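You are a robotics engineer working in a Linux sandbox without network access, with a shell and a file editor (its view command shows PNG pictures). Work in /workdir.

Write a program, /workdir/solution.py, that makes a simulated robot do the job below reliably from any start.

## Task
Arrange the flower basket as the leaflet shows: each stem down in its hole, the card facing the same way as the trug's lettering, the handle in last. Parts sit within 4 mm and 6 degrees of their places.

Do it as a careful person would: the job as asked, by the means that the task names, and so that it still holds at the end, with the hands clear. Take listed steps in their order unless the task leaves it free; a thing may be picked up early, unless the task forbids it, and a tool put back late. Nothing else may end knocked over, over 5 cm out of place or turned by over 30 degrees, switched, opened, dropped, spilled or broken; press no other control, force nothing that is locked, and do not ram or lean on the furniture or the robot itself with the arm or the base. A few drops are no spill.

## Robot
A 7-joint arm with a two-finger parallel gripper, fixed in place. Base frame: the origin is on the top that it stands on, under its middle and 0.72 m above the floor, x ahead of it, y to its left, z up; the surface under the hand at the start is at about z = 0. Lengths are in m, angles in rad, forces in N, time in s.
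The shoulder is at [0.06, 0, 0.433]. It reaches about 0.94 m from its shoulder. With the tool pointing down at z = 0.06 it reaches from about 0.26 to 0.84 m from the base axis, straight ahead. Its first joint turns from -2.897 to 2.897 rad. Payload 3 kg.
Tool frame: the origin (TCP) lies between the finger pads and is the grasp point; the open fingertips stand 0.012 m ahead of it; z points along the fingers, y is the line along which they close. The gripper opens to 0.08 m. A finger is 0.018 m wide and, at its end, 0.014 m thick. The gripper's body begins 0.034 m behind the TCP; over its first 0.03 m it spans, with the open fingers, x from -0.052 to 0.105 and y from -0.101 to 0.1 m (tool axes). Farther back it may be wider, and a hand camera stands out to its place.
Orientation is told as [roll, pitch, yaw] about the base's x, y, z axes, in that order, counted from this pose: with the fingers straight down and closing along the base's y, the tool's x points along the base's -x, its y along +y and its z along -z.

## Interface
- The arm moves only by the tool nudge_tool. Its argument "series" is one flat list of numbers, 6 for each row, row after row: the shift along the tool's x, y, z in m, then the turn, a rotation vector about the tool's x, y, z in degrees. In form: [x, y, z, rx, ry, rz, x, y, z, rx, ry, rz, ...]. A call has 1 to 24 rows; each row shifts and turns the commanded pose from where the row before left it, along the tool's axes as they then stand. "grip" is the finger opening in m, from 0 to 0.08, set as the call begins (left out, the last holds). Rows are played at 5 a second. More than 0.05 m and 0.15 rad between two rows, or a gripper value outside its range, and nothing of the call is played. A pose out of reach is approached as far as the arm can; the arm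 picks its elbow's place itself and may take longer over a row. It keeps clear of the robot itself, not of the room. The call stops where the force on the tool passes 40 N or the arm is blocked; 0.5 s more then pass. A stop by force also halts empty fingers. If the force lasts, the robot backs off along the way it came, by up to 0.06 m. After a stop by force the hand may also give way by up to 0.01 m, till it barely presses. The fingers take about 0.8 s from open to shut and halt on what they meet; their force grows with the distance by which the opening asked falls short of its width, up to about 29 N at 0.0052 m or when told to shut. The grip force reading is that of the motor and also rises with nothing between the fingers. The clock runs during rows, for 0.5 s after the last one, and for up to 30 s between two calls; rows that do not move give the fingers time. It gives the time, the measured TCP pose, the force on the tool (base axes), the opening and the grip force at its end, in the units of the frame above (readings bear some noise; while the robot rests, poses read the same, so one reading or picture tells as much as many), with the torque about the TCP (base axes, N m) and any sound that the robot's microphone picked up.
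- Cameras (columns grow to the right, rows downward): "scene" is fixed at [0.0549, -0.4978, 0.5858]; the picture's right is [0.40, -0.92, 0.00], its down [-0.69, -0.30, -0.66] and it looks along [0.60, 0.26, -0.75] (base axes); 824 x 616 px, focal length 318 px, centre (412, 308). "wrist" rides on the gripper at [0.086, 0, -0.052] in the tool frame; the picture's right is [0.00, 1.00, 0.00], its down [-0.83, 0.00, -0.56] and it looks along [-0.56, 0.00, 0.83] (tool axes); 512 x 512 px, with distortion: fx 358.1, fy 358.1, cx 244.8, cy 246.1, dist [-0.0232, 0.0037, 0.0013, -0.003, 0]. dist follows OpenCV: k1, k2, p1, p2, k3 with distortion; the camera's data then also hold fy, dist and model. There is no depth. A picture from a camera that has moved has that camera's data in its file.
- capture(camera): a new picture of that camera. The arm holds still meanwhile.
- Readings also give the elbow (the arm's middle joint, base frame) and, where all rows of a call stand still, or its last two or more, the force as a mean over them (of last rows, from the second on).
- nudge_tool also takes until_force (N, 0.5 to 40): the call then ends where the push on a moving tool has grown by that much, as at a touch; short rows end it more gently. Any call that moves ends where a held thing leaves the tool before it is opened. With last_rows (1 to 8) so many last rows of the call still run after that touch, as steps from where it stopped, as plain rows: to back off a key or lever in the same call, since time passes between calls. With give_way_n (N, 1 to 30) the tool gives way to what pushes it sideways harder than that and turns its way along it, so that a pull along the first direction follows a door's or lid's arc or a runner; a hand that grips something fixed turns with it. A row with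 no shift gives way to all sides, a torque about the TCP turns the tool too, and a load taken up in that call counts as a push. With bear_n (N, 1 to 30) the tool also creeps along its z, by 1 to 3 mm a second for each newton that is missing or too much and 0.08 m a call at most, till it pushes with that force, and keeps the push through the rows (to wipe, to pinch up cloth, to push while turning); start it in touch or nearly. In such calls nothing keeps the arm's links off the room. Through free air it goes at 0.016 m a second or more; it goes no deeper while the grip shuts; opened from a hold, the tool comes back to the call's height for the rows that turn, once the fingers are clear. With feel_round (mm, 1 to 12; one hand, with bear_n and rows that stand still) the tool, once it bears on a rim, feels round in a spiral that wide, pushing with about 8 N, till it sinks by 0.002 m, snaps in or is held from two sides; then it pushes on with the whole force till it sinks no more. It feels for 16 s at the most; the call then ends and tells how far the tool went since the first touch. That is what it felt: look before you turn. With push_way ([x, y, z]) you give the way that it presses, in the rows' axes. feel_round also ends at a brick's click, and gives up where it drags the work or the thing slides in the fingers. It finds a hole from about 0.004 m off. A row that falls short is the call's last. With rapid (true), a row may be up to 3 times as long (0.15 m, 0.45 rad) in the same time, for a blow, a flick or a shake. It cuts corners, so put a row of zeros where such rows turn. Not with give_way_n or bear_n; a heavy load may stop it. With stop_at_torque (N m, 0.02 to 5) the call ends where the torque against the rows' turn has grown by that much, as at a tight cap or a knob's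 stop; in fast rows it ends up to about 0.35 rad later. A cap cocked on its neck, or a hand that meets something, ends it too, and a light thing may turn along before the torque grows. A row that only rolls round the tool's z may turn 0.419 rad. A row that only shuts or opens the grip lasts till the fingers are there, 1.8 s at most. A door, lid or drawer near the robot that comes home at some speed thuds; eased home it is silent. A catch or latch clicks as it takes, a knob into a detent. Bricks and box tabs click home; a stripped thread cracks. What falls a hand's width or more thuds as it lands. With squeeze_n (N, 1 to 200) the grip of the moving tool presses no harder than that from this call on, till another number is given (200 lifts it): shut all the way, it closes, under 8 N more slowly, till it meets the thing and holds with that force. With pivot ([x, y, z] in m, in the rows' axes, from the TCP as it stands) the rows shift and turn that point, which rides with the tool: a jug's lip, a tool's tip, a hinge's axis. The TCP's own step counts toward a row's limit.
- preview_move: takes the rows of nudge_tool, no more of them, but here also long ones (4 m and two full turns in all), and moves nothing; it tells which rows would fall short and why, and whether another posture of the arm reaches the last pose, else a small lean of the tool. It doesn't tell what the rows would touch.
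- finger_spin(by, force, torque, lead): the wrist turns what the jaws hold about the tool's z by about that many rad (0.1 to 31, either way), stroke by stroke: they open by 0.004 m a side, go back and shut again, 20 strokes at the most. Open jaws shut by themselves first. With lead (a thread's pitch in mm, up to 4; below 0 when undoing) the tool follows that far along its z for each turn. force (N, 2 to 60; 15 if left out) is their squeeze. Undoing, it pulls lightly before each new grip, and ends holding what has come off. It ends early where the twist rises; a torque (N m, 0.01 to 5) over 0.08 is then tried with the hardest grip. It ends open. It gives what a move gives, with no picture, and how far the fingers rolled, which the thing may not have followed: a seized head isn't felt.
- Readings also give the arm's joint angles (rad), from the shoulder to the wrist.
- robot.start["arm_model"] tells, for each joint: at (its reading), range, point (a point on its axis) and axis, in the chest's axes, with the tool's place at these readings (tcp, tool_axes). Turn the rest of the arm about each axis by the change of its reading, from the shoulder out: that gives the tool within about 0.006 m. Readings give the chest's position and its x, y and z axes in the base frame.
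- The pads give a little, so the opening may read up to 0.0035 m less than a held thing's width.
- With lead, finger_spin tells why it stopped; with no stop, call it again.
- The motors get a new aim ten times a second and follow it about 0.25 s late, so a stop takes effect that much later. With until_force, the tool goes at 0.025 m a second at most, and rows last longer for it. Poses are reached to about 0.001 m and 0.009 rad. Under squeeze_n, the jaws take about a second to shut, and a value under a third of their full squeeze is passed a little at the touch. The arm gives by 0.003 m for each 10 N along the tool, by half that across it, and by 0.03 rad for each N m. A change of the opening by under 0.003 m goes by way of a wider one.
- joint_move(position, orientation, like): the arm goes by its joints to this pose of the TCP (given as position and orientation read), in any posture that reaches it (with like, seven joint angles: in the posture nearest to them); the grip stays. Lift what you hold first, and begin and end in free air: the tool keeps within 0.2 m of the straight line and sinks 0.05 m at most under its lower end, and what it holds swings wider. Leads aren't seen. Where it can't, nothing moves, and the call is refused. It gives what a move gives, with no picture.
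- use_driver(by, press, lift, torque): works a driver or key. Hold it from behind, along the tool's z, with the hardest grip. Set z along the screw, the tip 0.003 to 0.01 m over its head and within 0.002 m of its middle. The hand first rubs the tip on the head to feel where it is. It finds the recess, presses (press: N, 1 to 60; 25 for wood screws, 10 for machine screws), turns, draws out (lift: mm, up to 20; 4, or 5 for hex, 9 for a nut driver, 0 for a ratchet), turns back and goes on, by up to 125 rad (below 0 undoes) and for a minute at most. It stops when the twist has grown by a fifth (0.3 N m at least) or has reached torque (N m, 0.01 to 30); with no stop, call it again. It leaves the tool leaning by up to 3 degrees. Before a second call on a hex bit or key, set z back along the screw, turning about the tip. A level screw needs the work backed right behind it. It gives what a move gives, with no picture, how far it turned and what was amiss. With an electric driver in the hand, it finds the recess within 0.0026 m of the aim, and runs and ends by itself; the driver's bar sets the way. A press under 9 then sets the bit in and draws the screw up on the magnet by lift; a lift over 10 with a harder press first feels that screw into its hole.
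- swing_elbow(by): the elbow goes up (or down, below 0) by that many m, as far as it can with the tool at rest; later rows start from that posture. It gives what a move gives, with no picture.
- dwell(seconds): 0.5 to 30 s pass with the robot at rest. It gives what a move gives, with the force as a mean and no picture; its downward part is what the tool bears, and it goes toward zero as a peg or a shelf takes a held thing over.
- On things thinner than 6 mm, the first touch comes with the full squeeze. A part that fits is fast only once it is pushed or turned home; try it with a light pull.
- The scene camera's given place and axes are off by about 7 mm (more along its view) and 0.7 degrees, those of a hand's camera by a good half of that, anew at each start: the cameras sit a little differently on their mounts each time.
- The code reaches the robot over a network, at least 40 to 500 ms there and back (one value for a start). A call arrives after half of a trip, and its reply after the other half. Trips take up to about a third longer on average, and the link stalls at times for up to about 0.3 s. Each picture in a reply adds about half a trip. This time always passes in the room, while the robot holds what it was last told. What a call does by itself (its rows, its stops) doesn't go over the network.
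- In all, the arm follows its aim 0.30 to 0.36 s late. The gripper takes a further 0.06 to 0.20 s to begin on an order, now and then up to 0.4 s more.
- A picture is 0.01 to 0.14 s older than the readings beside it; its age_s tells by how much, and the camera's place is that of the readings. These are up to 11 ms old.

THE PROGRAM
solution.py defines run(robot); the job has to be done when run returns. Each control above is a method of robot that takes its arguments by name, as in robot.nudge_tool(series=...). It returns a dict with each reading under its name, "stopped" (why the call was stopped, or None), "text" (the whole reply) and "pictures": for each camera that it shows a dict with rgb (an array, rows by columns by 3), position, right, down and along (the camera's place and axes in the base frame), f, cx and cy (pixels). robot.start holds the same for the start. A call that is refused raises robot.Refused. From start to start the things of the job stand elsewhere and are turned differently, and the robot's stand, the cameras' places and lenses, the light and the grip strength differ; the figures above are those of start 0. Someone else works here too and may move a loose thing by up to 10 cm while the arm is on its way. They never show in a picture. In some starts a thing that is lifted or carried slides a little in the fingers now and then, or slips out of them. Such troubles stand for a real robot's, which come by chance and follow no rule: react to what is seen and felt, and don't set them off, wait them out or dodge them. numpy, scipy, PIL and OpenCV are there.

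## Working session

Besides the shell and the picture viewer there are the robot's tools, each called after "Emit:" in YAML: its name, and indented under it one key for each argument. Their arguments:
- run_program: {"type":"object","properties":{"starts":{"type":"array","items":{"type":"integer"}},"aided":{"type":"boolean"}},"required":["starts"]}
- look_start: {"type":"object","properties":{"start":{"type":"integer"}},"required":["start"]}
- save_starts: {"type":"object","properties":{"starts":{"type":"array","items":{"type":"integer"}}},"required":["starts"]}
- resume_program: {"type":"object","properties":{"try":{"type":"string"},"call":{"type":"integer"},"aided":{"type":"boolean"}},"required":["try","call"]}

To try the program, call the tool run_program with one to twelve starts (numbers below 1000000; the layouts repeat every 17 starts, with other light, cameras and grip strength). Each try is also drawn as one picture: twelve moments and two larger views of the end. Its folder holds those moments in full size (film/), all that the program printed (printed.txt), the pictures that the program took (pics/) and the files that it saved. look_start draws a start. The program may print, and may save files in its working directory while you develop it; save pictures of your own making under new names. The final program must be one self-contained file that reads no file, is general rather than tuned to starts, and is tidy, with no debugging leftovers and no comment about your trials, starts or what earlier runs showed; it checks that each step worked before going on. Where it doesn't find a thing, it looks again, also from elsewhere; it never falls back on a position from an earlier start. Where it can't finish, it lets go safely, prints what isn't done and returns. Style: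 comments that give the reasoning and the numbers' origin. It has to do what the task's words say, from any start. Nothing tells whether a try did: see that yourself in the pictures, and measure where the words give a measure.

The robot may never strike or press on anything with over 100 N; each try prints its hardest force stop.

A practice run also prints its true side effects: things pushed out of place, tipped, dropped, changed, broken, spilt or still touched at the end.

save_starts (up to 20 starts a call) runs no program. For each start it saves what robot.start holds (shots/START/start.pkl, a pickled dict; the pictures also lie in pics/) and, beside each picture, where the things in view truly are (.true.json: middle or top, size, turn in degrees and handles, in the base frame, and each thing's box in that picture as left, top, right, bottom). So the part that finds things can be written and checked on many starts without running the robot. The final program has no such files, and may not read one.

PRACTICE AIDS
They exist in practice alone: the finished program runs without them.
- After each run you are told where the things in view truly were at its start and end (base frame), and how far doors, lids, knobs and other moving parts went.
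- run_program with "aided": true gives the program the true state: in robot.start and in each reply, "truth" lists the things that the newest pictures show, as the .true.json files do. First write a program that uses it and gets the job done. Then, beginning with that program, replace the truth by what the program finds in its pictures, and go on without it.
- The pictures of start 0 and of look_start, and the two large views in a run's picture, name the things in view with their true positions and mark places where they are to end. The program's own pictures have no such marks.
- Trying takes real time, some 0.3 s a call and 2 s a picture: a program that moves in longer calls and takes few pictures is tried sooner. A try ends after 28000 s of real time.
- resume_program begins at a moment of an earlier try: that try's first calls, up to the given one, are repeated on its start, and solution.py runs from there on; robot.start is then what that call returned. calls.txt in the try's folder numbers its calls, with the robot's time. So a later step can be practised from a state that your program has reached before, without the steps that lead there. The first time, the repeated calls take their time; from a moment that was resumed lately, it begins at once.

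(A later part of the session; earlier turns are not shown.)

```bash
cd /workdir; cat parts/40_picture.py parts/50_table.py parts/60_look.py
```

```text
# ---------------------------------------------------------------------------------------------
# Pictures: where their pixels look, and what colour they are.
# ---------------------------------------------------------------------------------------------

# Hue, how far it may be off, and the least and most saturation of each material, read from
# pictures with the colour cast taken out. The table and the walls stay under 0.1 of saturation.
COLOURS = {"blue": (205, 18, 0.16, 2), "green": (120, 66, 0.05, 2), "wood": (28, 13, 0.25, 0.78),
           "yellow": (44, 12, 0.62, 2), "purple": (272, 24, 0.20, 2), "pink": (334, 14, 0.20, 0.58),
           "red": (353, 11, 0.55, 2)}


def ramp(values, level, width):
    """Goes from 0 to 1 as values pass level, over width."""
    return np.clip((values - level) / width + 0.5, 0, 1)


class Camera:
    """What is learnt about one camera in this run: its colour cast and its mounting error."""

    def __init__(self):
        self.error, self.balance = np.eye(4), None

    def learn_colours(self, rgb):
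        """Takes the darker greys of a picture for the table."""
        pixels = rgb[::4, ::4].reshape(-1, 3) + 1.0
        top = pixels.max(1)
        grey = pixels[(pixels.min(1) > 0.72 * top) & (top > 30)]
        grey = grey[grey[:, 1] < 1.5 * np.percentile(grey[:, 1], 15)]
        self.balance = np.median(grey[:, 1:2] / grey, 0)


class Picture:
    """A picture with its lens's distortion taken out."""

    def __init__(self, data, camera):
        self.camera, self.focal, self.masks = camera, data["f"], {}
        self.lens = np.array([[data["f"], 0, data["cx"]], [0, data.get("fy", data["f"]), data["cy"]], [0, 0, 1]])
        axes = np.column_stack([data["right"], data["down"], data["along"]])
        self.given = pose(data["position"], Rotation.from_matrix(axes).as_matrix())
        rgb = np.ascontiguousarray(data["rgb"], np.uint8)
        source = cv2.initUndistortRectifyMap(self.lens, np.array(data.get("dist", np.zeros(5)), float),
                                             None, self.lens, rgb.shape[1::-1], cv2.CV_32FC1)
        self.rgb = cv2.remap(rgb, *source, cv2.INTER_CUBIC, borderMode=cv2.BORDER_REPLICATE)
        self.clear = np.full(rgb.shape[:2], 255, np.uint8)  # 0 where the fingers are
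        if camera.balance is None:
            camera.learn_colours(self.rgb)

    @property
    def frame(self):
        return self.given @ self.camera.error

    @property
    def eye(self):
        return self.frame[:3, 3]

    def pixels(self, points):
        """Where points fall in the picture; outside it if they are behind the camera."""
        frame = self.frame
        scaled = self.lens @ frame[:3, :3].T @ (np.reshape(points, (-1, 3)) - frame[:3, 3]).T
        pixels = np.where(scaled[2] > 0.005, scaled[:2] / np.maximum(scaled[2], 0.005), -1000)
        return np.clip(pixels, -3000, 3000).T.reshape(np.shape(points)[:-1] + (2,))

    def rays(self, pixels):
        scaled = np.column_stack([pixels, np.ones(len(pixels))])
        return unit(scaled @ np.linalg.inv(self.lens).T) @ self.frame[:3, :3].T

    def scale(self, points):
        """Pixels to a metre at these points."""
        return self.focal / np.maximum((points - self.eye) @ self.frame[:3, 2], 0.01)

    def blank(self, points):
        """Leaves out the part of the picture that a convex body covers, with 4 pixels to spare."""
        along = self.frame[:3, 2]
        ahead = points + np.maximum(0.01 - (points - self.eye) @ along, 0)[:, None] * along
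        hull = cv2.convexHull(self.pixels(ahead).round().astype(np.int32))
        cv2.fillConvexPoly(self.clear, hull, 0)
        cv2.polylines(self.clear, [hull], True, 0, 8)

    def shows(self, pixels):
        return self.sample(self.clear, pixels) > 0.99

    @staticmethod
    def sample(image, pixels):
        """An image's values between its pixels, with 255 as 1; 0 outside it."""
        count = pixels.size // 2
        rows = np.zeros((count // 4096 + 1, min(count + 1, 4096), 2), np.float32)  # remap's size limit
        rows.reshape(-1, 2)[:count] = pixels.reshape(-1, 2)
        values = cv2.remap(image, rows, None, cv2.INTER_LINEAR).reshape(-1, *image.shape[2:])
        return values[:count].reshape(pixels.shape[:-1] + image.shape[2:]) / np.float32(255)

    def balanced(self):
        """The picture without its colour cast, smoothed just enough to quiet the grain."""
        return cv2.GaussianBlur(self.rgb * self.camera.balance.astype(np.float32), (0, 0), 0.7) + 3

    def mask(self, colour):
        """How well each pixel fits a colour, from 0 to 255."""
        if not self.masks:
            rgb = self.balanced()
            hue, saturation, value = cv2.split(cv2.cvtColor(rgb, cv2.COLOR_RGB2HSV))
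            fits = {name: ramp(-np.abs((hue - middle + 180) % 360 - 180), -off, 6)
                    * ramp(saturation, least, 0.1) * ramp(-saturation, -most, 0.1)
                    for name, (middle, off, least, most) in COLOURS.items()}
            # A thin stem blurs into its ground. Grey, wood and the trug's blue all have their
            # green halfway between their red and blue, so any more than that is the stem's.
            fits["green"] *= ramp(1 - (rgb[..., 0] + rgb[..., 2]) / (2 * rgb[..., 1]), 0.11, 0.1)
            # The light varies more than twofold over the table, so paper and petals are told by
            # being greyish and brighter than what is round them, or by lying on wood. In the shade
            # the card takes on the board's colour, up to a saturation of 0.31; wood's is over 0.4.
            around = cv2.blur(cv2.erode(cv2.blur(value, (7, 7)), np.ones((15, 15))), (51, 51))
            bright = ramp(value / around + 0.5 * cv2.blur(fits["wood"], (41, 41)), 1.5, 0.3)
            for name, most in (("pale", 0.3), ("card", 0.355)):
                fits[name] = bright * ramp(-saturation, -most, 0.07) * (1 - fits["blue"]) * (1 - fits["green"])
            self.masks = {name: (255 * fit).astype(np.uint8) for name, fit in fits.items()}
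        return self.masks[colour]

# ---------------------------------------------------------------------------------------------
# A first, rough map: where on the table there are things at all.
# ---------------------------------------------------------------------------------------------

CELL = 0.01
_LINE = np.arange(-1.1, 1.1, CELL)
GROUND = np.stack([*np.meshgrid(_LINE, _LINE, indexing="ij"), np.zeros((len(_LINE),) * 2)], -1)


def disc(radius):
    return cv2.getStructuringElement(cv2.MORPH_ELLIPSE, (2 * radius + 1,) * 2)


def coloured_ground(picture):
    """The cells of GROUND under big coloured things that have dark, grey table round them.
    That leaves out the leaflet's prints and whatever lies on the wooden table next door."""
    places = GROUND + 0.02 * UP
    pixels, way = picture.pixels(places), picture.eye - places
    seen = picture.shows(pixels) & (norm(way[..., :2]) < 2.2 * way[..., 2]) & (norm(GROUND) < 1.0)
    _, saturation, value = cv2.split(cv2.cvtColor(255 * picture.sample(picture.balanced(), pixels), cv2.COLOR_RGB2HSV))
    coloured = seen & (saturation > 0.27) & (value > 20)
    labels, count = ndimage.label(cv2.morphologyEx(coloured.astype(np.uint8), cv2.MORPH_OPEN, disc(2)))
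    found = np.zeros_like(seen)
    for index in range(1, count + 1):
        blob = (labels == index).astype(np.uint8)
        rim = seen & (cv2.dilate(blob, disc(4)) > cv2.dilate(blob, disc(1)))
        dark = (saturation[rim] < 0.27) & (value[rim] < 1.1 * np.percentile(value[blob > 0], 80))
        if 0.007 < blob.sum() * CELL ** 2 < 0.25 and dark.sum() > 0.58 * rim.sum():
            found |= blob > 0
    return found


def fence(corners):
    """Walls round the convex hull of places known to be inside the room."""
    hull = cv2.convexHull(np.asarray(corners, np.float32)[:, :2].copy())
    hull = cv2.approxPolyDP(hull, 0.015, True)[:, 0].astype(float)
    walls = []
    for a, b in zip(hull, np.roll(hull, -1, 0)):
        out = unit((b[1] - a[1], a[0] - b[0]))
        out *= np.sign(out @ (a - hull.mean(0)))
        walls.append(box(flat_pose(*a, np.arctan2(out[1], out[0])), (0, -3, -1), (1, 3, 2)))
    return Shape(walls)



# ---------------------------------------------------------------------------------------------
# Looking: bringing the hand's camera to where it sees a place.
# ---------------------------------------------------------------------------------------------


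class Eyes:
    """Takes pictures, and keeps those of the hand's camera."""

    def __init__(self, robot, arm):
        self.robot, self.arm, self.pictures = robot, arm, []
        self.wrist, self.scene = Camera(), Camera()
        self.held = []  # the convex parts of what the hand holds, in the tool's axes
        self.first = Picture(robot.start["pictures"]["wrist"], Camera())
        self.mount = inverse(arm.tool) @ self.first.given

    def in_view(self, tool, points):
        """The share of some points that the hand's camera would have in view at a pose."""
        moved = carry(self.first.given @ inverse(tool @ self.mount), points)
        return self.first.shows(self.first.pixels(moved)).mean()

    def overview(self):
        return Picture(self.robot.capture(camera="scene")["pictures"]["scene"], self.scene)

    def shoot(self):
        return Picture(self.robot.capture(camera="wrist")["pictures"]["wrist"], self.wrist)

    def keep(self, picture):
        """Keeps the picture just taken as one of the table: the fingers and what they hold are left out."""
        fingers = [corners(middle - half, middle + half) for middle, half, _ in zip(*hand_boxes(self.arm.width, body=False))]
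        for points in fingers + self.held:
            picture.blank(carry(self.arm.tool, points))
        self.pictures.append(picture)
        return picture

    def snap(self):
        return self.keep(self.shoot())

    def look(self, target, directions, costs, distances, obstacles, height):
        """A picture of target from one of the directions, each with its cost, and from one of the
        distances, the first being best; None if the arm gets to none of them."""
        eyes = target + np.multiply.outer(distances, directions).reshape(-1, 3)
        cost = np.add.outer(0.25 * np.arange(len(distances)), costs).ravel()
        along = unit(target - eyes)
        right = unit(np.cross(along, (0.6, 0.8, 0.01)))
        axes = np.stack([right, np.cross(along, right), along], -1)
        rolls = spin(np.arange(12)[:, None] * np.pi / 6 * UP)
        tools = (pose(eyes[:, None], axes[:, None] @ rolls) @ inverse(self.mount)).reshape(-1, 4, 4)
        # Poses with the fingers pointing down are the easiest on the arm's wrist.
        cost = np.repeat(cost, len(rolls)) + 0.5 * (1 + tools[:, 2, 2]) \
            + 0.05 * gap_between(self.arm.aim, tools)[1]
        return self.snap() if self.arm.go_to_any(tools, cost, obstacles, height) else None
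```

```bash
cd /workdir; cat parts/65_things.py parts/70_fit.py
```

```text
# ---------------------------------------------------------------------------------------------
# The things of the job. Their measures were taken from calibrated pictures of the hand's camera.
# ---------------------------------------------------------------------------------------------

# A convex piece of one colour; its outline is checked every spacing m and counts by trust.
Part = namedtuple("Part", "colour points spacing trust", defaults=(0.004, 1.0))


@dataclass(eq=False)
class Kind:
    name: str
    parts: list        # what a fit sees
    shape: Shape       # what the hand keeps off
    marks: list        # for a search: each a colour, points that have it, and points that do not
    anchor: tuple      # where a search begins: colours, point, and radius (None: stands flat)
    turns: np.ndarray  # the orientations that a search tries
    end_on: tuple = (1, 0, 0)  # how badly it shows from along each of its axes
    writing: tuple = None      # half length, -y and z of its line of writing
    drum: tuple = None         # a flower's head: from z, to z, radius


@dataclass(eq=False)
class Thing:
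    kind: Kind
    frame: np.ndarray

    def shape(self, frame=None):
        frame = self.frame if frame is None else frame
        boxes, balls = self.kind.shape
        return Shape([(frame @ own, half) for own, half in boxes], carry_balls(frame, balls))

    def balls(self, tool):
        """The thing as balls in a tool's axes; each box is filled with them."""
        balls = [self.kind.shape.balls[::2]]
        for frame, half in self.kind.shape.boxes:
            radius = np.clip(half.min(), 0.003, 0.01)
            inner = lattice(*[np.linspace(-each, each, int(1.2 * each / radius) + 2)
                              for each in np.maximum(half - radius, 0)])
            balls.append(np.column_stack([carry(frame, inner), np.full(len(inner), radius)]))
        return carry_balls(inverse(tool) @ self.frame, np.concatenate(balls))

    @property
    def upright(self):
        return self.frame[2, 2] > 0.7

    @property
    def anchor(self):
        return carry(self.frame, self.kind.anchor[1])

    @property
    def points(self):
        return carry(self.frame, np.concatenate([part.points for part in self.kind.parts]))

    @property
    def middle(self):
        return (self.points.min(0) + self.points.max(0)) / 2


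def lattice(xs, ys, zs):
    return np.array(list(itertools.product(*map(np.atleast_1d, (xs, ys, zs)))), float)


def corners(low, high, bevel=0.0):
    middle, half = np.add(low, high) / 2, np.subtract(high, low) / 2
    insets = bevel * (1 - np.eye(3)) if bevel else np.zeros((1, 3))
    return (middle + lattice(*[(-1, 1)] * 3) * (half - insets[:, None])).reshape(-1, 3)


def lathe(*profile, count=20):
    """Rings round the z axis, each given as (z, radius) in mm."""
    ring = heading(np.arange(count) * 2 * np.pi / count)
    return np.concatenate([z * UP + radius * ring for z, radius in profile]) / 1000


def tube(start, end, radius):
    first, second = across(unit(np.subtract(end, start)))
    ring = lathe((0, 1000 * radius), count=12)[:, :2] @ np.array([first, second])
    return np.concatenate([start + ring, end + ring])


def stem(length):
    """A flower's stem or the card's pick: 3.9 mm thick, with a round tip."""
    return lathe((0.4, 1), (2, 1.95), (length, 1.95), count=12)


def rim(half_x, half_y, z):
    """Points round a rectangle."""
    return np.concatenate([lattice(half_x * np.linspace(-0.85, 0.85, 5), (-half_y, half_y), z),
                           lattice((-half_x, half_x), half_y * np.linspace(-0.7, 0.7, 3), z)])


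def solid(*spans):
    return [box(np.eye(4), low, high) for low, high in spans]


def yaws(step, whole=360):
    return spin(np.radians(np.arange(0, whole, step))[:, None] * UP)


ON_ITS_BACK = spin((-np.pi / 2, 0, 0))
STEM = 0.002

# The trug: origin under its middle, x along it, the lettering on its -y side.
TRUG_SPAN = (-0.1255, -0.0375, 0), (0.1255, 0.0375, 0.05)
TRUG = Kind("trug", [Part("blue", corners(*TRUG_SPAN))], Shape(solid(TRUG_SPAN)),
            [("blue", rim(0.118, 0.031, 0.048), rim(0.15, 0.062, 0.04))],
            (("blue", "green"), (0, 0, 0.045), None), yaws(6, 180), writing=(0.05, 0.0375, 0.026))
TRUG_FLOOR = 0.012

# The brick: origin under its middle, x along it; five holes in each of two rows.
BRICK_SPAN = (-0.1, -0.027, 0), (0.1, 0.027, 0.058)
BRICK = Kind("brick", [Part("green", corners(*BRICK_SPAN, 0.0012))], Shape(solid(BRICK_SPAN)),
             [("green", rim(0.092, 0.02, 0.05), rim(0.125, 0.052, 0.045))],
             (("green",), (0, 0, 0.05), None), yaws(6, 180))
BRICK_TOP, HOLE_PITCH, HOLE_ROW, HOLE_DEPTH = 0.058, 0.04, 0.016, 0.028

# The two boards: origin under the middle; the flowers' one has three rails, the other three blocks.
BOARD_TOP = 0.008
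BOARD_SPAN = (-0.145, -0.1, 0), (0.145, 0.1, BOARD_TOP)
RAILS = [((-half, y - 0.012, 0), (half, y + 0.012, 0.034))
         for half, y in ((0.117, -0.06), (0.117, 0.01), (0.062, 0.075))]
BLOCKS = [((x - 0.013, y - 0.013, 0), (x + 0.013, y + 0.013, 0.036))
          for x, y in ((-0.113, 0.07), (0.113, 0.07), (0, 0.023))]
RACK, BOARD = (Kind(name, [Part("wood", corners(*BOARD_SPAN), 0.008)], Shape(solid(BOARD_SPAN, *on_it)),
                    [("wood", rim(0.135, 0.09, 0.008), rim(0.165, 0.12, 0.008))],
                    (("wood", "green"), (0, 0, 0.008), None), yaws(6, 180))
               for name, on_it in (("flower board", RAILS), ("handle board", BLOCKS)))

# The leaflet: origin under the middle of its front foot, y toward the wall. It leans back.
LEAFLET_LEAN, LEAFLET_HALF, LEAFLET_HEIGHT, LEAFLET_DEPTH = 0.468, 0.21, 0.297, 0.193
SHEET, _ALONG = pose(rotation=spin((-LEAFLET_LEAN, 0, 0))), np.linspace(-0.2, 0.2, 12)
LEAFLET = Kind(
    "leaflet", [Part("pale", carry(SHEET, lattice((-LEAFLET_HALF, LEAFLET_HALF), 0, (0, LEAFLET_HEIGHT))), 0.008)],
    Shape([box(SHEET, (-LEAFLET_HALF, -0.003, 0), (LEAFLET_HALF, 0.1, LEAFLET_HEIGHT + 0.003))]),
    [("pale", carry(SHEET, lattice(_ALONG, 0, 0.01)), lattice(_ALONG, -0.015, 0)),
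     *[("pale", *(carry(SHEET, lattice(side * x, 0, (0.015, 0.035, 0.055, 0.075))) for x in (0.198, 0.235)))
       for side in (-1, 1)]],
    (("pale",), (0, 0.006, 0.012), None), yaws(2))

# The handle: origin between the tips of its legs, x along its bar, z up.
LEG_X, BAR_Z, CANE, WRAP, WRAP_HALF, BEND = 0.113, 0.195, 0.005, 0.007, 0.036, 0.06
_ANGLES = np.linspace(0, np.pi / 2, 5)
_HALF_ARCH = np.array([(LEG_X, 0, 0.028), (LEG_X, 0, 0.08), *np.column_stack(
    [LEG_X - BEND + BEND * np.cos(_ANGLES), 0 * _ANGLES, BAR_Z - BEND + BEND * np.sin(_ANGLES)]),
    (WRAP_HALF, 0, BAR_Z)])
CANES = [(a * (side, 1, 1), b * (side, 1, 1)) for side in (-1, 1) for a, b in zip(_HALF_ARCH, _HALF_ARCH[1:])]
TIPS = [(np.array((x, 0, 0)), np.array((x, 0, 0.028))) for x in (-LEG_X, LEG_X)]
_WRAP = (-WRAP_HALF, 0, BAR_Z), (WRAP_HALF, 0, BAR_Z)
HANDLE = Kind(
    "handle", [Part("purple", tube(*_WRAP, WRAP), 0.002)] + [Part("wood", tube(a, b, CANE)) for a, b in CANES],
    Shape(balls=np.concatenate([rod(*_WRAP, WRAP)] + [rod(a, b, CANE + 0.001) for a, b in CANES + TIPS])),
    [("purple", lattice(np.linspace(-0.03, 0.03, 7), 0, BAR_Z),
      np.concatenate([lattice((-0.048, 0.048), 0, BAR_Z), lattice(0, (-0.02, 0.02), BAR_Z)])),
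     ("wood", np.array([(a + b) / 2 for a, b in CANES]), lattice((-0.14, 0.14), 0, (0.1, 0.17)))],
    (("purple",), (0, 0, BAR_Z), 0.018), np.concatenate([yaws(3, 180), yaws(3) @ ON_ITS_BACK]),
    end_on=(1.5, 0, 1.5))

# The card: origin at the tip of its pick, z up, the print on its -y side.
CARD_SPAN = (-0.02, -0.0026, 0.0455), (0.02, 0, 0.074)
CARD = Kind(
    "card", [Part("card", corners(*CARD_SPAN), 0.002), Part("wood", stem(45.5), 0.003)],
    Shape(solid(CARD_SPAN), rod((0, 0, STEM), (0, 0, 0.045), STEM)),
    [("card", lattice((-0.016, -0.009, 0.009, 0.016), -0.0013, (0.048, 0.06, 0.07)),
      np.concatenate([lattice((-0.028, 0.028), 0, (0.05, 0.068)), lattice((-0.012, 0.012), 0, (0.034, 0.084))])),
     ("wood", lattice(0, 0, (0.01, 0.02, 0.03, 0.038)), np.zeros((0, 3)))],
    (("card",), (0, 0, 0.06), 0.017), np.concatenate([yaws(6, 180), yaws(6) @ ON_ITS_BACK]),
    end_on=(1.5, 0, 2), writing=(0.016, 0.0026, 0.053))

# Flowers: origin at the stem's tip, z toward the head. A search tries 1500 even directions.
_RISE = np.linspace(-0.9999, 0.9999, 1500)
_AXES = heading(np.arange(1500) * 2.39996) * np.sqrt(1 - _RISE[:, None] ** 2) + _RISE[:, None] * UP
ANY_AXIS = spin(unit(np.cross(UP, _AXES)) * np.arccos(_RISE)[:, None])


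def flower(name, colours, calyx, head, drum):
    """A flower from the (z, radius) profiles of its calyx and its head, in mm. To the touch the
    head is a drum, given as (from z, to z, radius)."""
    neck, (widest, radius) = calyx[0][0], max(head, key=lambda ring: ring[1])
    middle = (head[0][0] + head[-1][0]) / 2
    parts = [Part("green", stem(neck), 0.002),
             Part(colours[0], lathe(*head), 0.002, 0.15), Part("green", lathe(*calyx), 0.002, 0.15)]
    along = np.linspace(3, calyx[-1][0], 12)
    inner = [(z, 0.7 * r) for z, r in head[1:] if r > 0.6 * radius]
    marks = [(colours[0], lathe(*inner, count=6), lathe((widest, 1.4 * radius + 6), count=8)),
             ("green", lattice(0, 0, along / 1000), lathe((along[3], 12), (along[6], 12), count=5))]
    balls = [rod((0, 0, STEM), (0, 0, neck / 1000), STEM)]
    low, high, wide = drum
    for z, r in calyx + [(z, wide) for z in np.linspace(low + 3, high - 3, (high - low) // 6)]:
        ring = lathe((z, max(r - 3, 0)), count=int(max(1, 1.3 * (r - 3))))
        balls.append(np.column_stack([ring, np.full(len(ring), 0.003)]))
    return Kind(name, parts, Shape(balls=np.concatenate(balls)), marks,
                (colours, (0, 0, middle / 1000), max(radius, 14) / 1000), ANY_AXIS, end_on=(0, 0, 2),
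                drum=np.array(drum) / 1000)


_ROSE = ([(46.5, 4), (51, 7)], [(52.5, 8), (56, 12), (60, 14.5), (66, 14), (69.5, 10.3), (71, 4)],
         (54, 72, 15))
RED_ROSE, PINK_ROSE = flower("red rose", ("red",), *_ROSE), flower("pink rose", ("pink",), *_ROSE)
DAISY = flower("daisy", ("pale", "yellow"), [(86.5, 4.5), (93, 7)],
               [(94, 5), (97, 13), (102, 19.5), (105, 18)], (95, 108, 20))
SUNFLOWER = flower("sunflower", ("yellow",), [(120.5, 4.5), (127, 7)],
                   [(128, 7), (131, 17), (136, 26.3), (138.5, 25)], (129, 142, 27))
LAVENDER = flower("lavender", ("purple",), [(87, 2.1), (89, 2.1)],
                  [(89, 3), (93, 7.4), (103, 7.1), (112, 6.7), (121, 6.1), (130, 5.3), (138, 4.6),
                   (142.5, 2.5)], (90, 145, 7))
ROSES = (RED_ROSE, PINK_ROSE)


def lying(kind, point, yaw, floor=0.0, tip_floor=0.0):
    """A flower that lies with its head at a point and its stem trailing behind a heading; its x
    points down. With no floor for the tip it balances level on its head, as roses do."""
    low, high, radius = kind.drum
    rise = 0 if tip_floor is None else np.arctan((floor + radius - tip_floor - STEM) / (low - STEM))
    rotation = spin(yaw * UP) @ spin((0, np.pi / 2 - rise, 0))
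    head = (point[0], point[1], floor + radius * np.cos(rise) + (high - low) / 2 * np.sin(rise))
    return pose(head, rotation) @ pose((0, 0, -(low + high) / 2))


# ---------------------------------------------------------------------------------------------
# Fitting a thing's outline to pictures.
# ---------------------------------------------------------------------------------------------


def outline(parts, frame, picture):
    """Points along the outline of a thing as a picture sees it, each with a second point a
    little farther along, and with the index of its part."""
    hulls, found = [], []
    for index, part in enumerate(parts):
        points = carry(frame, part.points)
        local = (points - picture.eye) @ picture.frame[:3, :3]
        if local[:, 2].min() < 0.008:
            continue
        plane = local[:, :2] / local[:, 2:]
        order = cv2.convexHull(plane.astype(np.float32), returnPoints=False)[:, 0]
        ring = np.append(order, order[0])
        sides = np.diff(plane[ring], axis=0)
        outward = unit(sides[:, ::-1] * (1, -1))
        hulls.append((outward, (outward * plane[order]).sum(1)))
        steps = np.diff(points[ring], axis=0)
        run = np.concatenate([[0], np.cumsum(norm(steps))])
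        at = np.arange(part.spacing / 2, run[-1], part.spacing)
        side = np.searchsorted(run, at) - 1
        along = unit(steps)[side]
        found.append((points[order][side] + along * (at - run[side])[:, None], along, index))
    result = [(np.zeros((0, 3)), np.zeros((0, 3)), np.zeros(0, int))]
    for own, (points, along, index) in enumerate(found):
        local = (points - picture.eye) @ picture.frame[:3, :3]
        free = np.ones(len(points), bool)
        for outward, limits in hulls[:own] + hulls[own + 1:]:
            free &= (local[:, :2] / local[:, 2:] @ outward.T - limits).max(1) > 0.5 / picture.focal
        result.append((points[free], points[free] + 0.001 * along[free], np.full(free.sum(), index)))
    return [np.concatenate(column) for column in zip(*result)]


def edges(parts, frame, picture, reach, screens):
    """Looks across a thing's outline, by reach m or 2 pixels at least, for where its colour ends.
    Gives the outline's points, how fast each one's pixel goes outward as the point moves
    (pixels a metre), how far out the edge lies (pixels), and how sure that is (0: no edge, below
    0: behind one of the screens)."""
    points, ahead, which = outline(parts, frame, picture)
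    pixels = picture.pixels(points)
    seen = picture.shows(pixels)
    points, pixels, which = points[seen], pixels[seen], which[seen]
    if not len(points):
        return points, points, np.zeros(0), np.zeros(0)
    along = unit(picture.pixels(ahead[seen]) - pixels)
    outward = along[:, ::-1] * (1, -1)
    slopes = (picture.pixels(points[:, None] + 1e-4 * np.eye(3)) - pixels[:, None]) @ outward[..., None]
    span = np.clip(reach * picture.scale(points), 2, 30)[:, None]
    steps = np.arange(-np.ceil(span.max()) - 4, np.ceil(span.max()) + 4.1, 0.5)
    lines = pixels[:, None] + steps[:, None] * outward[:, None]
    fit = np.zeros(lines.shape[:2])
    for index in np.unique(which):
        fit[which == index] = picture.sample(picture.mask(parts[index].colour), lines[which == index])
    drop = ndimage.correlate1d(fit, np.array([1, 1, 1, 1, 1, 0, -1, -1, -1, -1, -1]) / 5)
    drop *= (np.abs(steps) <= span) & ndimage.minimum_filter1d(picture.shows(lines), 9)
    best = (drop * (1 - 0.4 * (steps / span) ** 2)).argmax(1)
    # The colour's end is only good to a pixel; the steepest change near it is good to a fifth.
    strip = sum(picture.sample(picture.rgb, lines + shift * along[:, None]) for shift in (-1, 0, 1))
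    change = (ndimage.gaussian_filter1d(np.sqrt(strip), 1.2, axis=1, order=1) ** 2).sum(-1)
    offset = steps[best]
    for width in (1.5, 1.0, 1.0):
        near = change * np.exp(-0.5 * ((steps - offset[:, None]) / width) ** 2) + 1e-12
        offset = near @ steps / near.sum(1)
    sure = ramp(drop[np.arange(len(best)), best], 0.45, 0.4)
    sure[screens.hides(picture.eye[None], points)[0]] = -1
    return points, slopes[..., 0] / 1e-4, offset, sure * np.array([part.trust for part in parts])[which]


def nudged(frame, step):
    return frame @ pose(step[:3], spin(step[3:]))


# A thing, its pictures, how far its pose may be off along and about the axes of a pivot that is
# given in its own frame, and the obstacles that may hide parts of it.
Fit = namedtuple("Fit", "thing pictures doubts pivot screens", defaults=(np.eye(4), Obstacles([])))
# The share of a thing's outline in view that was found, and the share of all that is in view.
Match = namedtuple("Match", "found in_view")
# How far from an outline its edges are looked for, round by round.
REACHES = (0.012, 0.008, 0.005, 0.003, 0.002, 0.001, 0.001)
# The doubts of a thing that stands flat at a known height, and of one that may lie any way.
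FLAT, LOOSE = (0.02, 0.02, 1e-5, 1e-5, 1e-5, 0.2), (0.01, 0.01, 0.01, 0.15, 0.15, 0.15)


def fit_outlines(jobs, reaches, camera=None):
    """Moves things, and if a camera is given its mounting error too, till outlines and edges
    agree. Returns a Match for each."""
    # The data sheet's figures for a hand's camera: 4 mm and 0.4 degrees.
    doubts = [job.doubts for job in jobs] + [(0.004,) * 3 + (0.007,) * 3] * (camera is not None)
    firmness, moved = 1 / np.concatenate(doubts) ** 2, np.zeros(6 * len(doubts))
    for reach in reaches:
        rows, offsets, sures, spans, owners = [np.zeros((0, len(moved)))], [], [], [], []
        for index, (thing, pictures, _, pivot, screens) in enumerate(jobs):
            for picture in pictures:
                points, slopes, offset, sure = edges(thing.kind.parts, thing.frame, picture, reach, screens)
                row = np.zeros((len(points), len(doubts), 6))
                riders = [(index, thing.frame @ pivot, 1)] + [(-1, picture.frame, -1)] * (camera is not None)
                for slot, frame, sign in riders:
                    turning = np.cross(points - frame[:3, 3], slopes)
                    row[:, slot] = sign * np.hstack([slopes @ frame[:3, :3], turning @ frame[:3, :3]])
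                rows.append(row.reshape(len(points), len(moved)))
                offsets += list(offset)
                sures += list(sure)
                spans += list(np.maximum(reach * picture.scale(points), 2))
                owners += [index] * len(points)
        rows, offsets, sures, spans, owners = np.concatenate(rows), *map(np.array, (offsets, sures, spans, owners))
        step = np.zeros_like(moved)
        for share in (0.6, 0.45, 0.3, 0.3):  # edges far from the others' consensus count less and less
            # Neighbouring edges err alike, so six of them count as one that is good to a pixel.
            weights = np.maximum(sures, 0) / 6 / (1 + ((offsets - rows @ step) / (share * spans)) ** 2) ** 2
            step = np.linalg.solve(rows.T * weights @ rows + np.diag(firmness),
                                   rows.T * weights @ offsets - firmness * moved)
        moved += step
        for job, own in zip(jobs, step.reshape(-1, 6)):
            job.thing.frame = nudged(job.thing.frame @ job.pivot, own) @ inverse(job.pivot)
        if camera is not None:
            camera.error = nudged(camera.error, step[-6:])
    agree = (sures > 0) & (np.abs(offsets - rows @ step) < 0.7 * spans)
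    counts = [[each[owners == index].sum() for each in (agree, sures >= 0, sures < 2)] for index in range(len(jobs))]
    return [Match(found / max(shown, 12), shown / max(total, 1)) for found, shown, total in counts]
```

```bash
cd /workdir; cat parts/80_world.py parts/82_basket.py
```

```text
# ---------------------------------------------------------------------------------------------
# The world: finding the things, and keeping track of them.
# ---------------------------------------------------------------------------------------------

FLOWERS = (SUNFLOWER, DAISY, DAISY, RED_ROSE, RED_ROSE, PINK_ROSE, PINK_ROSE, LAVENDER, LAVENDER)
PARTS = (BRICK, HANDLE, CARD, *FLOWERS)
CARRIERS = (TRUG, RACK, BOARD, BRICK)
HOMES = {HANDLE: (0, 0.07, BOARD_TOP), CARD: (0, 0.023, BOARD_TOP)}  # on the handle board
ARM_REACH = 1.0    # nothing farther from the base than this can be picked up
NEAR = 0.38        # a picture from within this shows a thing to about 1 mm


def note(*words):
    pass


def off_stand(places):
    return (norm(places) < ARM_REACH + 0.1) & (Obstacles([STAND]).point_gap(places) > 0)


class World:
    """What is known of the room and of the things in it, and the looking that finds it out."""

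    def __init__(self, arm, eyes):
        self.arm, self.eyes = arm, eyes
        self.things, self.walls = [], Shape()
        self.held = None    # the thing in the hand, which is not among the others
        self.unseen = 0.27  # how high things not yet found may be: at first, the leaflet

    def all_of(self, *kinds):
        return [thing for thing in self.things if thing.kind in kinds]

    def one(self, kind):
        if not self.all_of(kind):
            raise Trouble(f"the {kind.name} was not found")
        return self.all_of(kind)[0]

    def obstacles(self, *without):
        return Obstacles([slab(0), self.walls] + self.screens(*without).shapes)

    def vacant(self, *without):
        """A test for places that are over the table and in no known thing."""
        things, walls = self.screens(*without), Obstacles([self.walls])
        anchors = np.array([thing.anchor for thing in self.things if thing not in without])
        # The room's walls are drawn inward to be safe, so a thing may seem to be a little in one.
        return lambda places: (norm(places) < ARM_REACH) & (things.point_gap(places) > 0.003) \
            & (walls.point_gap(places * (1, 1, 0)) > -0.03) & (norm(places[:, None] - anchors).min(1) > 0.016)

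    # -- Looking -------------------------------------------------------------------------------

    def screens(self, *without):
        """What may stand between the camera and a thing."""
        return Obstacles([STAND] + [thing.shape() for thing in self.things if thing not in without])

    def look(self, target, directions, costs, distances):
        return self.eyes.look(target, directions, costs, distances, self.obstacles(), self.unseen)

    def sweep(self, cells, views, distance):
        """Looks till the cells of GROUND have each been seen from so many directions."""
        spots = GROUND[::3, ::3][cells[::3, ::3]] + 0.015 * UP
        spots = spots[(norm(spots) < ARM_REACH) & (Obstacles([STAND]).point_gap(spots) > 0.02)]
        nearness = np.exp(-0.5 * (norm(spots[:, None] - spots) / (0.22 * distance)) ** 2)
        hopeless, directions = np.zeros(len(spots), bool), cone(0, 0.25, 0.5, 0.7)

        def lacking():
            count, first = np.zeros(len(spots)), np.zeros((len(spots), 3))
            for picture in self.eyes.pictures:
                way = picture.eye - spots
                new = picture.shows(picture.pixels(spots)) & (norm(way) < 1.45 * distance) \
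                    & (unit(way)[:, 2] > 0.6) & ((unit(way) * first).sum(1) < 0.95)
                first[new & (count == 0)] = unit(way)[new & (count == 0)]
                count += new
            return np.maximum(views - count, 0) * ~hopeless, first

        lack, first = lacking()
        while (nearness @ lack).max(initial=0) > 5:
            best = (nearness @ lack * (lack > 0)).argmax()
            costs = 0.8 * (1 - directions[:, 2]) + 2 * (directions @ first[best] > 0.9)
            costs += 3 * self.screens().hides(spots[best] + directions, spots[best][None])[:, 0]
            self.look(spots[best], directions, costs, distance * np.array([1, 1.15, 1.3]))
            before, (lack, first) = lack, lacking()
            note("sweep", spots[best], before.sum(), lack.sum())
            if nearness[best] @ lack > 0.7 * nearness[best] @ before:
                hopeless |= nearness[best] > 0.4
                lack[hopeless] = 0

    def near_views(self, thing, count=2):
        """Pictures of a thing from near and from different sides; it takes those that are lacking."""
        middle, screens, points = thing.middle, self.screens(thing), thing.points
        probes = carry(thing.frame, np.concatenate([inner for _, inner, _ in thing.kind.marks])[::2])

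        def awkward(directions):
            own = directions @ thing.frame[:3, :3]
            return own ** 2 @ thing.kind.end_on + 0.5 * (thing.kind is CARD) * own[:, 1] + 0.8 * (1 - directions[:, 2]) \
                + 4 * screens.hides(middle + 0.3 * directions, probes).mean(1)

        def repeated(directions, pictures):
            """A stem's slant shows only in views from different sides of it."""
            axis = thing.frame[:3, 2] * (thing.kind in FLOWERS)
            off_axis = np.eye(3) - 0.7 * np.outer(axis, axis)
            return sum((ramp(unit(directions @ off_axis) @ unit(off_axis @ (each.eye - middle)), 0.85, 0.12)
                        for each in pictures), 0)

        directions, views = cone(0, 0.3, 0.55, 0.8, 1.0), []
        costs = awkward(directions)
        for picture in showing(self.eyes.pictures, middle, NEAR):
            direction = unit(picture.eye - middle)
            if awkward(direction[None]) < costs.min() + 0.5 and repeated(direction, views) < 0.5 \
                    and picture.shows(picture.pixels(points)).mean() > 0.9:
                views.append(picture)
        for _ in range(count - len(views)):
            picture = self.look(middle, directions, costs + 3 * repeated(directions, views), (0.26, 0.31, 0.37))
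            views += [picture] if picture else []
        return views

    # -- Finding -------------------------------------------------------------------------------

    def fit(self, thing, pictures, doubts, reaches, pivot=None):
        """Fits a thing's outline, by default about its anchor, knowing what boxes may hide it."""
        boxes = Obstacles(Shape(other.shape().boxes) for other in self.things if other is not thing)
        pivot = pose(thing.kind.anchor[1]) if pivot is None else pivot
        return fit_outlines([Fit(thing, pictures, doubts, pivot, boxes)], reaches)[0]

    def stances(self, kind, frame):
        """How a thing that is roughly at a frame may stand or lie: each a frame and its doubts."""
        (x, y, z), yaw = carry(frame, kind.anchor[1]), yaw_of(frame)
        if kind in FLOWERS and abs(frame[2, 2]) < 0.45:
            head, floors = carry(frame, np.mean(kind.drum[:2]) * UP), (0, BOARD_TOP)
            frames = [lying(kind, head, np.arctan2(frame[1, 2], frame[0, 2]), floor, tip_floor)
                      for floor in floors for tip_floor in floors + (None,) * (kind in ROSES)]
            return [(each, (0.0004, 0.01, 0.01, 0.15, 0.005, 0.01)) for each in frames
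                    if abs(carry(each, kind.anchor[1])[2] - z) < 0.006 and abs(each - frame)[2, 3] < 0.009]
        if frame[2, 2] < 0.7:
            return []
        if kind in HOMES:
            x, y, z = carry(self.one(BOARD).frame, HOMES[kind])
            return [(flat_pose(x, y, yaw, z), (0.0005, 0.0005, 0.0002, 0.03, 0.03, 0.2))]
        if kind in FLOWERS:
            return [(flat_pose(x, y, yaw, BOARD_TOP), (0.005, 0.005, 0.0002, 0.03, 0.03, 0.01))]
        return [(flat_pose(x, y, yaw, z), FLAT) for z in (0, BOARD_TOP, TRUG_FLOOR)]

    def settle(self, thing, views):
        """Sets a thing's frame to what fits some near pictures best: the frame that it has, or
        one that a search close by comes up with. Tells whether that fits well."""
        kind, before, vacant = thing.kind, thing.frame, self.vacant(thing)
        found = search(kind, views, lambda places: vacant(places) & (norm(places - thing.anchor) < 0.05))
        frames = [before] + [each.frame for _, each in found[:2]]
        frames = [frame if frame[:3, 0] @ before[:3, 0] > 0 else frame @ HALF_TURN for frame in frames]
        trials = []

        def attempt(frame, doubts, pivot, bonus):
            thing.frame = frame
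            match = self.fit(thing, views, doubts, REACHES[2:] if kind.anchor[2] else REACHES, pivot)
            fit = score(kind, thing.frame, views)
            trials.append(((match.found - 0.3) * match.in_view + 0.2 * fit + bonus, match.found, fit, thing.frame))

        for frame in frames:
            attempt(frame, LOOSE, None, 0)
        # Two pictures fix a height or a tilt less well than a hole or the table does, so a
        # stance wins a tie.
        for frame in before, max(trials, key=lambda trial: trial[0])[-1]:
            for stance in self.stances(kind, frame):
                attempt(*stance, np.eye(4), 0.08)
        _, found, fit, thing.frame = max(trials, key=lambda trial: trial[0])
        note("settle", thing, len(views), fit, found, np.round([t[0] for t in trials], 2))
        # Real things show over half of their outline; look-alikes in the prints under a third.
        return fit > 0.25 and found > 0.45

    def confirm(self, thing):
        """Looks at a thing from near, and sets its frame; tells whether it is there."""
        for _ in range(2):
            views, before = self.near_views(thing), Thing(thing.kind, thing.frame)
            good = len(views) > 1 and self.settle(thing, views)
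            # The views were chosen for the first guess; if that was far off, choose again.
            if not good or norm(before.anchor - thing.anchor) < 0.03 and before.frame[:3, 2] @ thing.frame[:3, 2] > 0.8:
                break
        return good and (not thing.kind.writing or self.read(thing))

    def read(self, thing):
        """Settles which side of a thing its writing is on, looking at it squarely if need be."""
        directions = cone(0, 0.3, 0.55, 0.8, 1.0, 1.15)
        for side in (1, -1):
            if tell_front(thing, self.eyes.pictures):
                return True
            hidden = self.screens(thing).hides(thing.anchor + directions, thing.anchor[None])[:, 0]
            self.look(thing.anchor, directions, 4 * (side * directions @ thing.frame[:3, 1] + hidden), (0.24, 0.3))
        return tell_front(thing, self.eyes.pictures)

    def missing(self):
        """The kinds of the basket's parts whose places are not known, one for each part."""
        known = Counter(thing.kind for thing in self.things + [self.held] if thing)
        return list((Counter(PARTS) - known).elements())

    def find(self, kind):
        """Searches the pictures so far for the missing things of a kind."""
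        guesses = search(kind, self.eyes.pictures, self.vacant())
        note("guesses", kind.name, *[fit for fit, _ in guesses])
        for fit, guess in guesses[:5]:
            if kind in self.missing() and fit > 0.3 and self.vacant()(guess.anchor[None])[0] \
                    and self.confirm(guess) and self.vacant()(guess.anchor[None])[0]:
                self.things.append(guess)

    def around(self, points, margin):
        """The cells of GROUND within a margin of some points, and inside the room."""
        ground = GROUND + 0.015 * UP
        near = np.min([norm(ground[..., :2] - point[:2]) for point in points], 0) < margin
        return near & (Obstacles([self.walls]).point_gap(ground) > -0.02)

    # -- The first survey ----------------------------------------------------------------------

    def survey(self):
        self._find_room()
        self._calibrate()
        self._find_parts()

    def _find_room(self):
        """From high up and from over the things only, finds the big things and the walls."""
        hand = carry(self.arm.tool, lattice((-0.06, 0.11), (-0.104, 0.104), 0))
        inside = np.concatenate([hand, 0.25 * heading(np.arange(12) * np.pi / 6)])
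        ground = np.zeros(GROUND.shape[:2], bool)
        # The arm hides part of the table from the scene camera, so that looks again each round.
        for turn, margin in enumerate((3, 12, 24, 40)):
            scene = self.eyes.overview()
            ground |= coloured_ground(scene)
            self.walls = fence(np.concatenate([GROUND[ground], inside]))
            self.sweep(cv2.dilate(ground.astype(np.uint8), disc(margin)) > 0, 1, 0.48)
            if turn and self._place_big_things():
                corners = np.concatenate([thing.points for thing in self.things])
                self.walls = room(self.one(LEAFLET).frame, corners, self.eyes.pictures + [scene])
                return
        raise Trouble("the trug, the boards and the leaflet were not all found")

    def _big_things(self, find, count, level):
        """The best few things that a search finds. If too few of them score over a level, it first
        looks at those parts of the likeliest ones that no picture shows."""
        pictures, found, directions = self.eyes.pictures, find(), cone(0, 0.25, 0.5, 0.7)
        if sum(fit > level for fit, _ in found) < count:
            for fit, thing in found[:count + 1]:
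                marks = carry(thing.frame, np.concatenate([points for _, *both in thing.kind.marks for points in both]))
                unseen = marks[~np.any([each.shows(each.pixels(marks)) for each in pictures], 0)]
                if fit > 0.2 and len(unseen) > 1:
                    self.look(unseen.mean(0), directions, 0.8 * (1 - directions[:, 2]), (0.48, 0.55, 0.62))
            found = find()
        things = [thing for fit, thing in found[:count] if fit > level]
        for thing in things:
            self.fit(thing, showing(pictures, thing.anchor)[:5], FLAT, (0.015, 0.008, 0.004))
        note("big", *things, *[fit for fit, _ in found])
        return things

    def _place_big_things(self):
        """Tells whether the trug, both boards and the leaflet are all found. Seen whole, each
        scores over 0.75; a blue tray next door scores up to 0.65 as a trug."""
        pictures, self.things = self.eyes.pictures, []
        self.things += self._big_things(lambda: search(TRUG, pictures, off_stand), 1, 0.72)
        boards = self._big_things(lambda: search(RACK, pictures, off_stand), 2, 0.6)
        self.things += [board for board in boards if tell_board(board, pictures) > 0.15]
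        if not all(self.all_of(kind) for kind in (TRUG, RACK, BOARD)):
            return False
        others = np.array([thing.middle for thing in self.things] + [np.zeros(3)])
        self.things += self._big_things(lambda: search_leaflet(pictures, others), 1, 0.5)
        return bool(self.all_of(LEAFLET))

    def _calibrate(self):
        """The trug's sharp edges, seen from all round, show how the camera sits on the hand."""
        trug, board = self.one(TRUG), self.one(BOARD)
        # Till they are seen, the handle and the card are taken to stand in their blocks, where
        # they are most in the way. Of the rest, a lavender in the rack is highest.
        self.things += [Thing(kind, board.frame @ pose(home)) for kind, home in HOMES.items()]
        self.unseen, directions = 0.16, cone(0, 0.25, 0.5, 0.75, 0.95)
        hidden = self.screens(trug).hides(trug.anchor + directions, trug.points).mean(1)
        for wish in unit([(0, -1, 1), (0, 0, 1), (0, 1, 1), (1, 0, 1.5), (-1, 0, 1.5)]):
            costs = 6 * (1 - directions @ trug.frame[:3, :3] @ wish) + 3 * hidden
            self.look(trug.anchor, directions, costs, (0.28, 0.34))
        match, = fit_outlines([Fit(trug, showing(self.eyes.pictures, trug.anchor), FLAT)], REACHES, self.eyes.wrist)
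        note("calibrated", trug, match.found, self.eyes.wrist.error[:3, 3], turn_of(self.eyes.wrist.error[:3, :3]))
        if match.found < 0.4 or not self.read(trug):
            raise Trouble("the trug and its lettering could not be made out")

    def _find_parts(self):
        for board in self.all_of(RACK, BOARD):
            self.fit(board, showing(self.eyes.pictures, board.anchor)[:6], FLAT, REACHES[1:5])
        for thing in self.all_of(*HOMES):
            self.near_views(thing)
        self.fit(self.one(BOARD), showing(self.eyes.pictures, self.one(BOARD).anchor)[:6], FLAT, REACHES[3:])
        for thing in self.all_of(*HOMES):
            if not self.confirm(thing):
                self.things.remove(thing)
        middles = [points for thing in self.all_of(TRUG, RACK) for points in (thing.points, thing.middle)]
        self._find_missing(np.vstack(middles), (0.13, 0.25, 0.45))
        self.fit(self.one(RACK), showing(self.eyes.pictures, self.one(RACK).anchor)[:6], FLAT, REACHES[3:])

    def _find_missing(self, points, margins):
        """Searches ever farther round some points till all the basket's parts are known."""
        for margin in margins:
            if not self.missing():
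                break
            self.sweep(self.around(points, margin), 2, 0.36)
            for kind in dict.fromkeys(self.missing()):
                self.find(kind)
        self.unseen = 0.08

    # -- Keeping track -------------------------------------------------------------------------

    def riders(self, base):
        """The things that stand or lie on another."""
        half, back = base.kind.shape.boxes[0][1], inverse(base.frame)
        places = [(thing, carry(back, thing.frame[:3, 3])) for thing in self.things]
        return [thing for thing, at in places if at[2] > 0.005 and (np.abs(at[:2]) < half[:2]).all()]

    def move(self, thing, frame):
        change = frame @ inverse(thing.frame)
        for each in [thing] + (self.riders(thing) if thing.kind in CARRIERS else []):
            each.frame = change @ each.frame

    def in_trug(self, thing):
        x, y, z = carry(inverse(self.one(TRUG).frame), thing.frame[:3, 3])
        return thing.upright and abs(x) < 0.1 and abs(y) < 0.03 and 0.005 < z < 0.06

    def present(self, thing, pictures):
        """Whether a thing's colour is at its place, as far as some pictures show that."""
        points, screens = carry(thing.frame, thing.kind.marks[0][1]), self.screens(thing)
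        fits = []
        for picture in pictures:
            pixels = picture.pixels(points)
            pixels = pixels[picture.shows(pixels) & ~screens.hides(picture.eye[None], points)[0]]
            fits += list(sum(picture.sample(picture.mask(colour), pixels) for colour in thing.kind.anchor[0]))
        note("present", thing, len(fits), len(points), np.mean(fits or [0]))
        # A daisy's petals, the most open of all, cover about half of their ring.
        return len(fits) < len(points) / 2 or np.mean(fits) > 0.2

    def stays(self, thing, pictures):
        """Whether some pictures show a thing at its place, or too little to say otherwise. Its
        frame takes up a small change."""
        if thing.kind in FLOWERS and self.in_trug(thing):
            return self.present(thing, pictures)  # its green stem does not show against the brick
        if thing.kind in CARRIERS:
            doubts, pivot = (0.001, 0.001, 1e-5, 1e-5, 1e-5, 0.015), np.eye(4)
        elif thing.upright:  # in a hole it can only lean and turn
            doubts, pivot = (0.0005, 0.0005, 0.0005, 0.02, 0.02, 0.05), np.eye(4)
        else:
            doubts = (0.002, 0.002, 0.0005, 0.01, 0.01, 0.04)
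            pivot = inverse(thing.frame) @ pose(thing.anchor)
        seen = Thing(thing.kind, thing.frame)
        match, = fit_outlines([Fit(seen, pictures, doubts, pivot, self.screens(thing))], REACHES[2:])
        change = norm(seen.points - thing.points).max()
        note("stays", thing, seen, len(pictures), *match, change)
        if match.found > 0.4 and change < 0.008:
            self.move(thing, seen.frame)
            return True
        # In the full basket an outline is hard to follow, and little can move there.
        return match.in_view < 0.15 or self.in_trug(thing) and self.present(thing, pictures)

    def follow(self, thing):
        """Finds a trug or a board that has been pushed, and takes along what is on it."""
        found = search(thing.kind, self.eyes.pictures, lambda at: (norm(at - thing.anchor) < 0.16) & off_stand(at))
        for fit, guess in found[:1]:
            if guess.frame[:3, 0] @ thing.frame[:3, 0] < 0:
                guess.frame = guess.frame @ HALF_TURN
            self.move(thing, guess.frame)
            guess.frame = thing.frame
            fit_outlines([Fit(guess, showing(self.eyes.pictures, guess.anchor)[:5], FLAT)], REACHES)
            note("follow", thing, guess, fit)
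            self.move(thing, guess.frame)

    def review(self, place):
        """Looks afresh round a place where something was amiss, and finds what has moved or fallen."""
        self.eyes.pictures.clear()
        self.unseen = 0.22  # the handle's height
        self.sweep(self.around(place[None], 0.16), 2, 0.38)
        for thing in sorted(self.things, key=lambda each: CARRIERS.index(each.kind) if each.kind in CARRIERS else 9):
            views = showing(self.eyes.pictures, thing.anchor, 0.55)[:4]
            if thing.kind is not LEAFLET and norm((thing.middle - place)[:2]) < 0.25 and len(views) > 1 \
                    and not self.stays(thing, views):
                if thing.kind in PARTS:
                    self.things.remove(thing)
                else:
                    self.follow(thing)
        self.unseen = 0.22 if HANDLE in self.missing() else 0.16
        self._find_missing(place[None], (0.16, 0.3, 0.5, 0.9))


# ---------------------------------------------------------------------------------------------
# The basket: the leaflet's steps, and whether they are done.
# ---------------------------------------------------------------------------------------------

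# A part's place in the trug's frame; how deep it sits there; how far off the middle it still
# goes in, and how far off it still lands on the chamfer; and the push (N) that tells a landing.
Slot = namedtuple("Slot", "name kind place depth play chamfer push")
STEMS = (CARD, *FLOWERS)


def hole(kind, column, row):
    name = f"{kind.name} in hole {column + 3} of the {'back' if row > 0 else 'front'} row"
    place = (column * HOLE_PITCH, row * HOLE_ROW, TRUG_FLOOR + BRICK_TOP - HOLE_DEPTH)
    # A soft head gives way in the fingers, so that its stem slides in from farther off.
    return Slot(name, kind, place, HOLE_DEPTH, 0.0012 if kind is CARD else 0.0025, 0.0042, 5)


# The leaflet: the brick; red, pink, card, pink, red in front; lavender, daisy, sunflower, daisy,
# lavender behind; the handle. Within a row, what is lower or more hemmed in goes first.
STEPS = (Slot("brick in the trug", BRICK, (0, 0, TRUG_FLOOR), 0.038, 0.0016, 0.0028, 5),
         hole(CARD, 0, -1), hole(PINK_ROSE, -1, -1), hole(PINK_ROSE, 1, -1),
         hole(RED_ROSE, -2, -1), hole(RED_ROSE, 2, -1),
         hole(DAISY, -1, 1), hole(DAISY, 1, 1), hole(SUNFLOWER, 0, 1),
         hole(LAVENDER, -2, 1), hole(LAVENDER, 2, 1),
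         Slot("handle in the trug", HANDLE, (0, 0, 0.022), 0.028, 0.0012, 0.004, 6))
# The blocks on the handle board, where the card and the handle can stand to be taken anew.
STANDS = {kind: Slot(f"{kind.name} in its block", kind, place, HOLE_DEPTH, 0.0012, 0.004, 5)
          for kind, place in HOMES.items()}


class Basket:
    def __init__(self, world):
        self.world = world

    def goal(self, slot):
        """A part's frame when it is home. The brick has some play, so its holes go by itself."""
        if slot in STANDS.values():
            return self.world.one(BOARD).frame @ pose(slot.place)
        trug = self.world.one(TRUG).frame
        brick = self.filling(STEPS[0]) if slot.kind in STEMS else None
        if not brick:
            return trug @ pose(slot.place)
        frame = brick.frame if brick.frame[:3, 0] @ trug[:3, 0] > 0 else brick.frame @ HALF_TURN
        return pose(carry(frame, slot.place - TRUG_FLOOR * UP), trug[:3, :3])

    def goals(self, slot):
        """Frames at which the fingers may let go of a part, and their costs. A stem that is 10 mm
        into its hole drops home by itself, which leaves the hand more room; the card could turn."""
        goal = self.goal(slot)
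        frames = goal @ pose(rotation=yaws(15)) if slot is STANDS[CARD] else twins(slot.kind, goal)
        shorts = {0: 0, 0.007: 0.15, 0.014: 0.4} if slot.kind in FLOWERS else {0: 0}
        return (np.concatenate([shifted(frames, short * UP) for short in shorts]),
                np.repeat(list(shorts.values()), len(frames)))

    def filling(self, slot):
        """The thing that is home in a slot, or None. The task allows 4 mm and 6 degrees. A flower
        is judged by its head: in its hole it leans by 4 degrees at most, or 10 mm."""
        goal = self.goal(slot)
        for thing in self.world.all_of(slot.kind):
            if slot.kind in FLOWERS:
                home = thing.upright and norm((thing.anchor - Thing(slot.kind, goal).anchor) * (0.5, 0.5, 1)) < 0.006
            else:
                length, angle = gap_between(thing.frame, twins(slot.kind, goal))
                home = length[0] < 0.004 and angle.min() < np.radians(5.5)
            if home:
                return thing
        return None

    def undone(self):
        return [slot for slot in STEPS if not self.filling(slot)]

    def loose(self, *kinds):
        home = [self.filling(slot) for slot in STEPS]
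        return [thing for thing in self.world.all_of(*kinds) if thing not in home]

    def to_come(self, before=None):
        """The shapes of the parts that are still to be set in, up to a slot."""
        return [Thing(slot.kind, self.goal(slot)).shape()
                for slot in itertools.takewhile(lambda slot: slot is not before, self.undone())]

    def stays(self, pictures):
        """Whether the trug and its brick are where they were; small changes are taken up."""
        world = self.world
        return all(world.stays(thing, pictures) for thing in (world.one(TRUG), self.filling(STEPS[0])) if thing)

    def inspect(self, *things):
        """Looks at parts that have been set in, and measures those that have a way to face."""
        world, place = self.world, self.world.one(TRUG).anchor
        all_views = [world.near_views(thing, 1 if thing.kind in FLOWERS else 2) for thing in things]
        if not self.stays(showing(world.eyes.pictures, place)[:4]):
            raise Mishap("the trug is no longer where it was", place)
        for thing, views in zip(things, all_views):
            if not world.stays(thing, views):
                world.things.remove(thing)
                raise Mishap(f"the {thing.kind.name} is not in its place", thing.anchor)
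```

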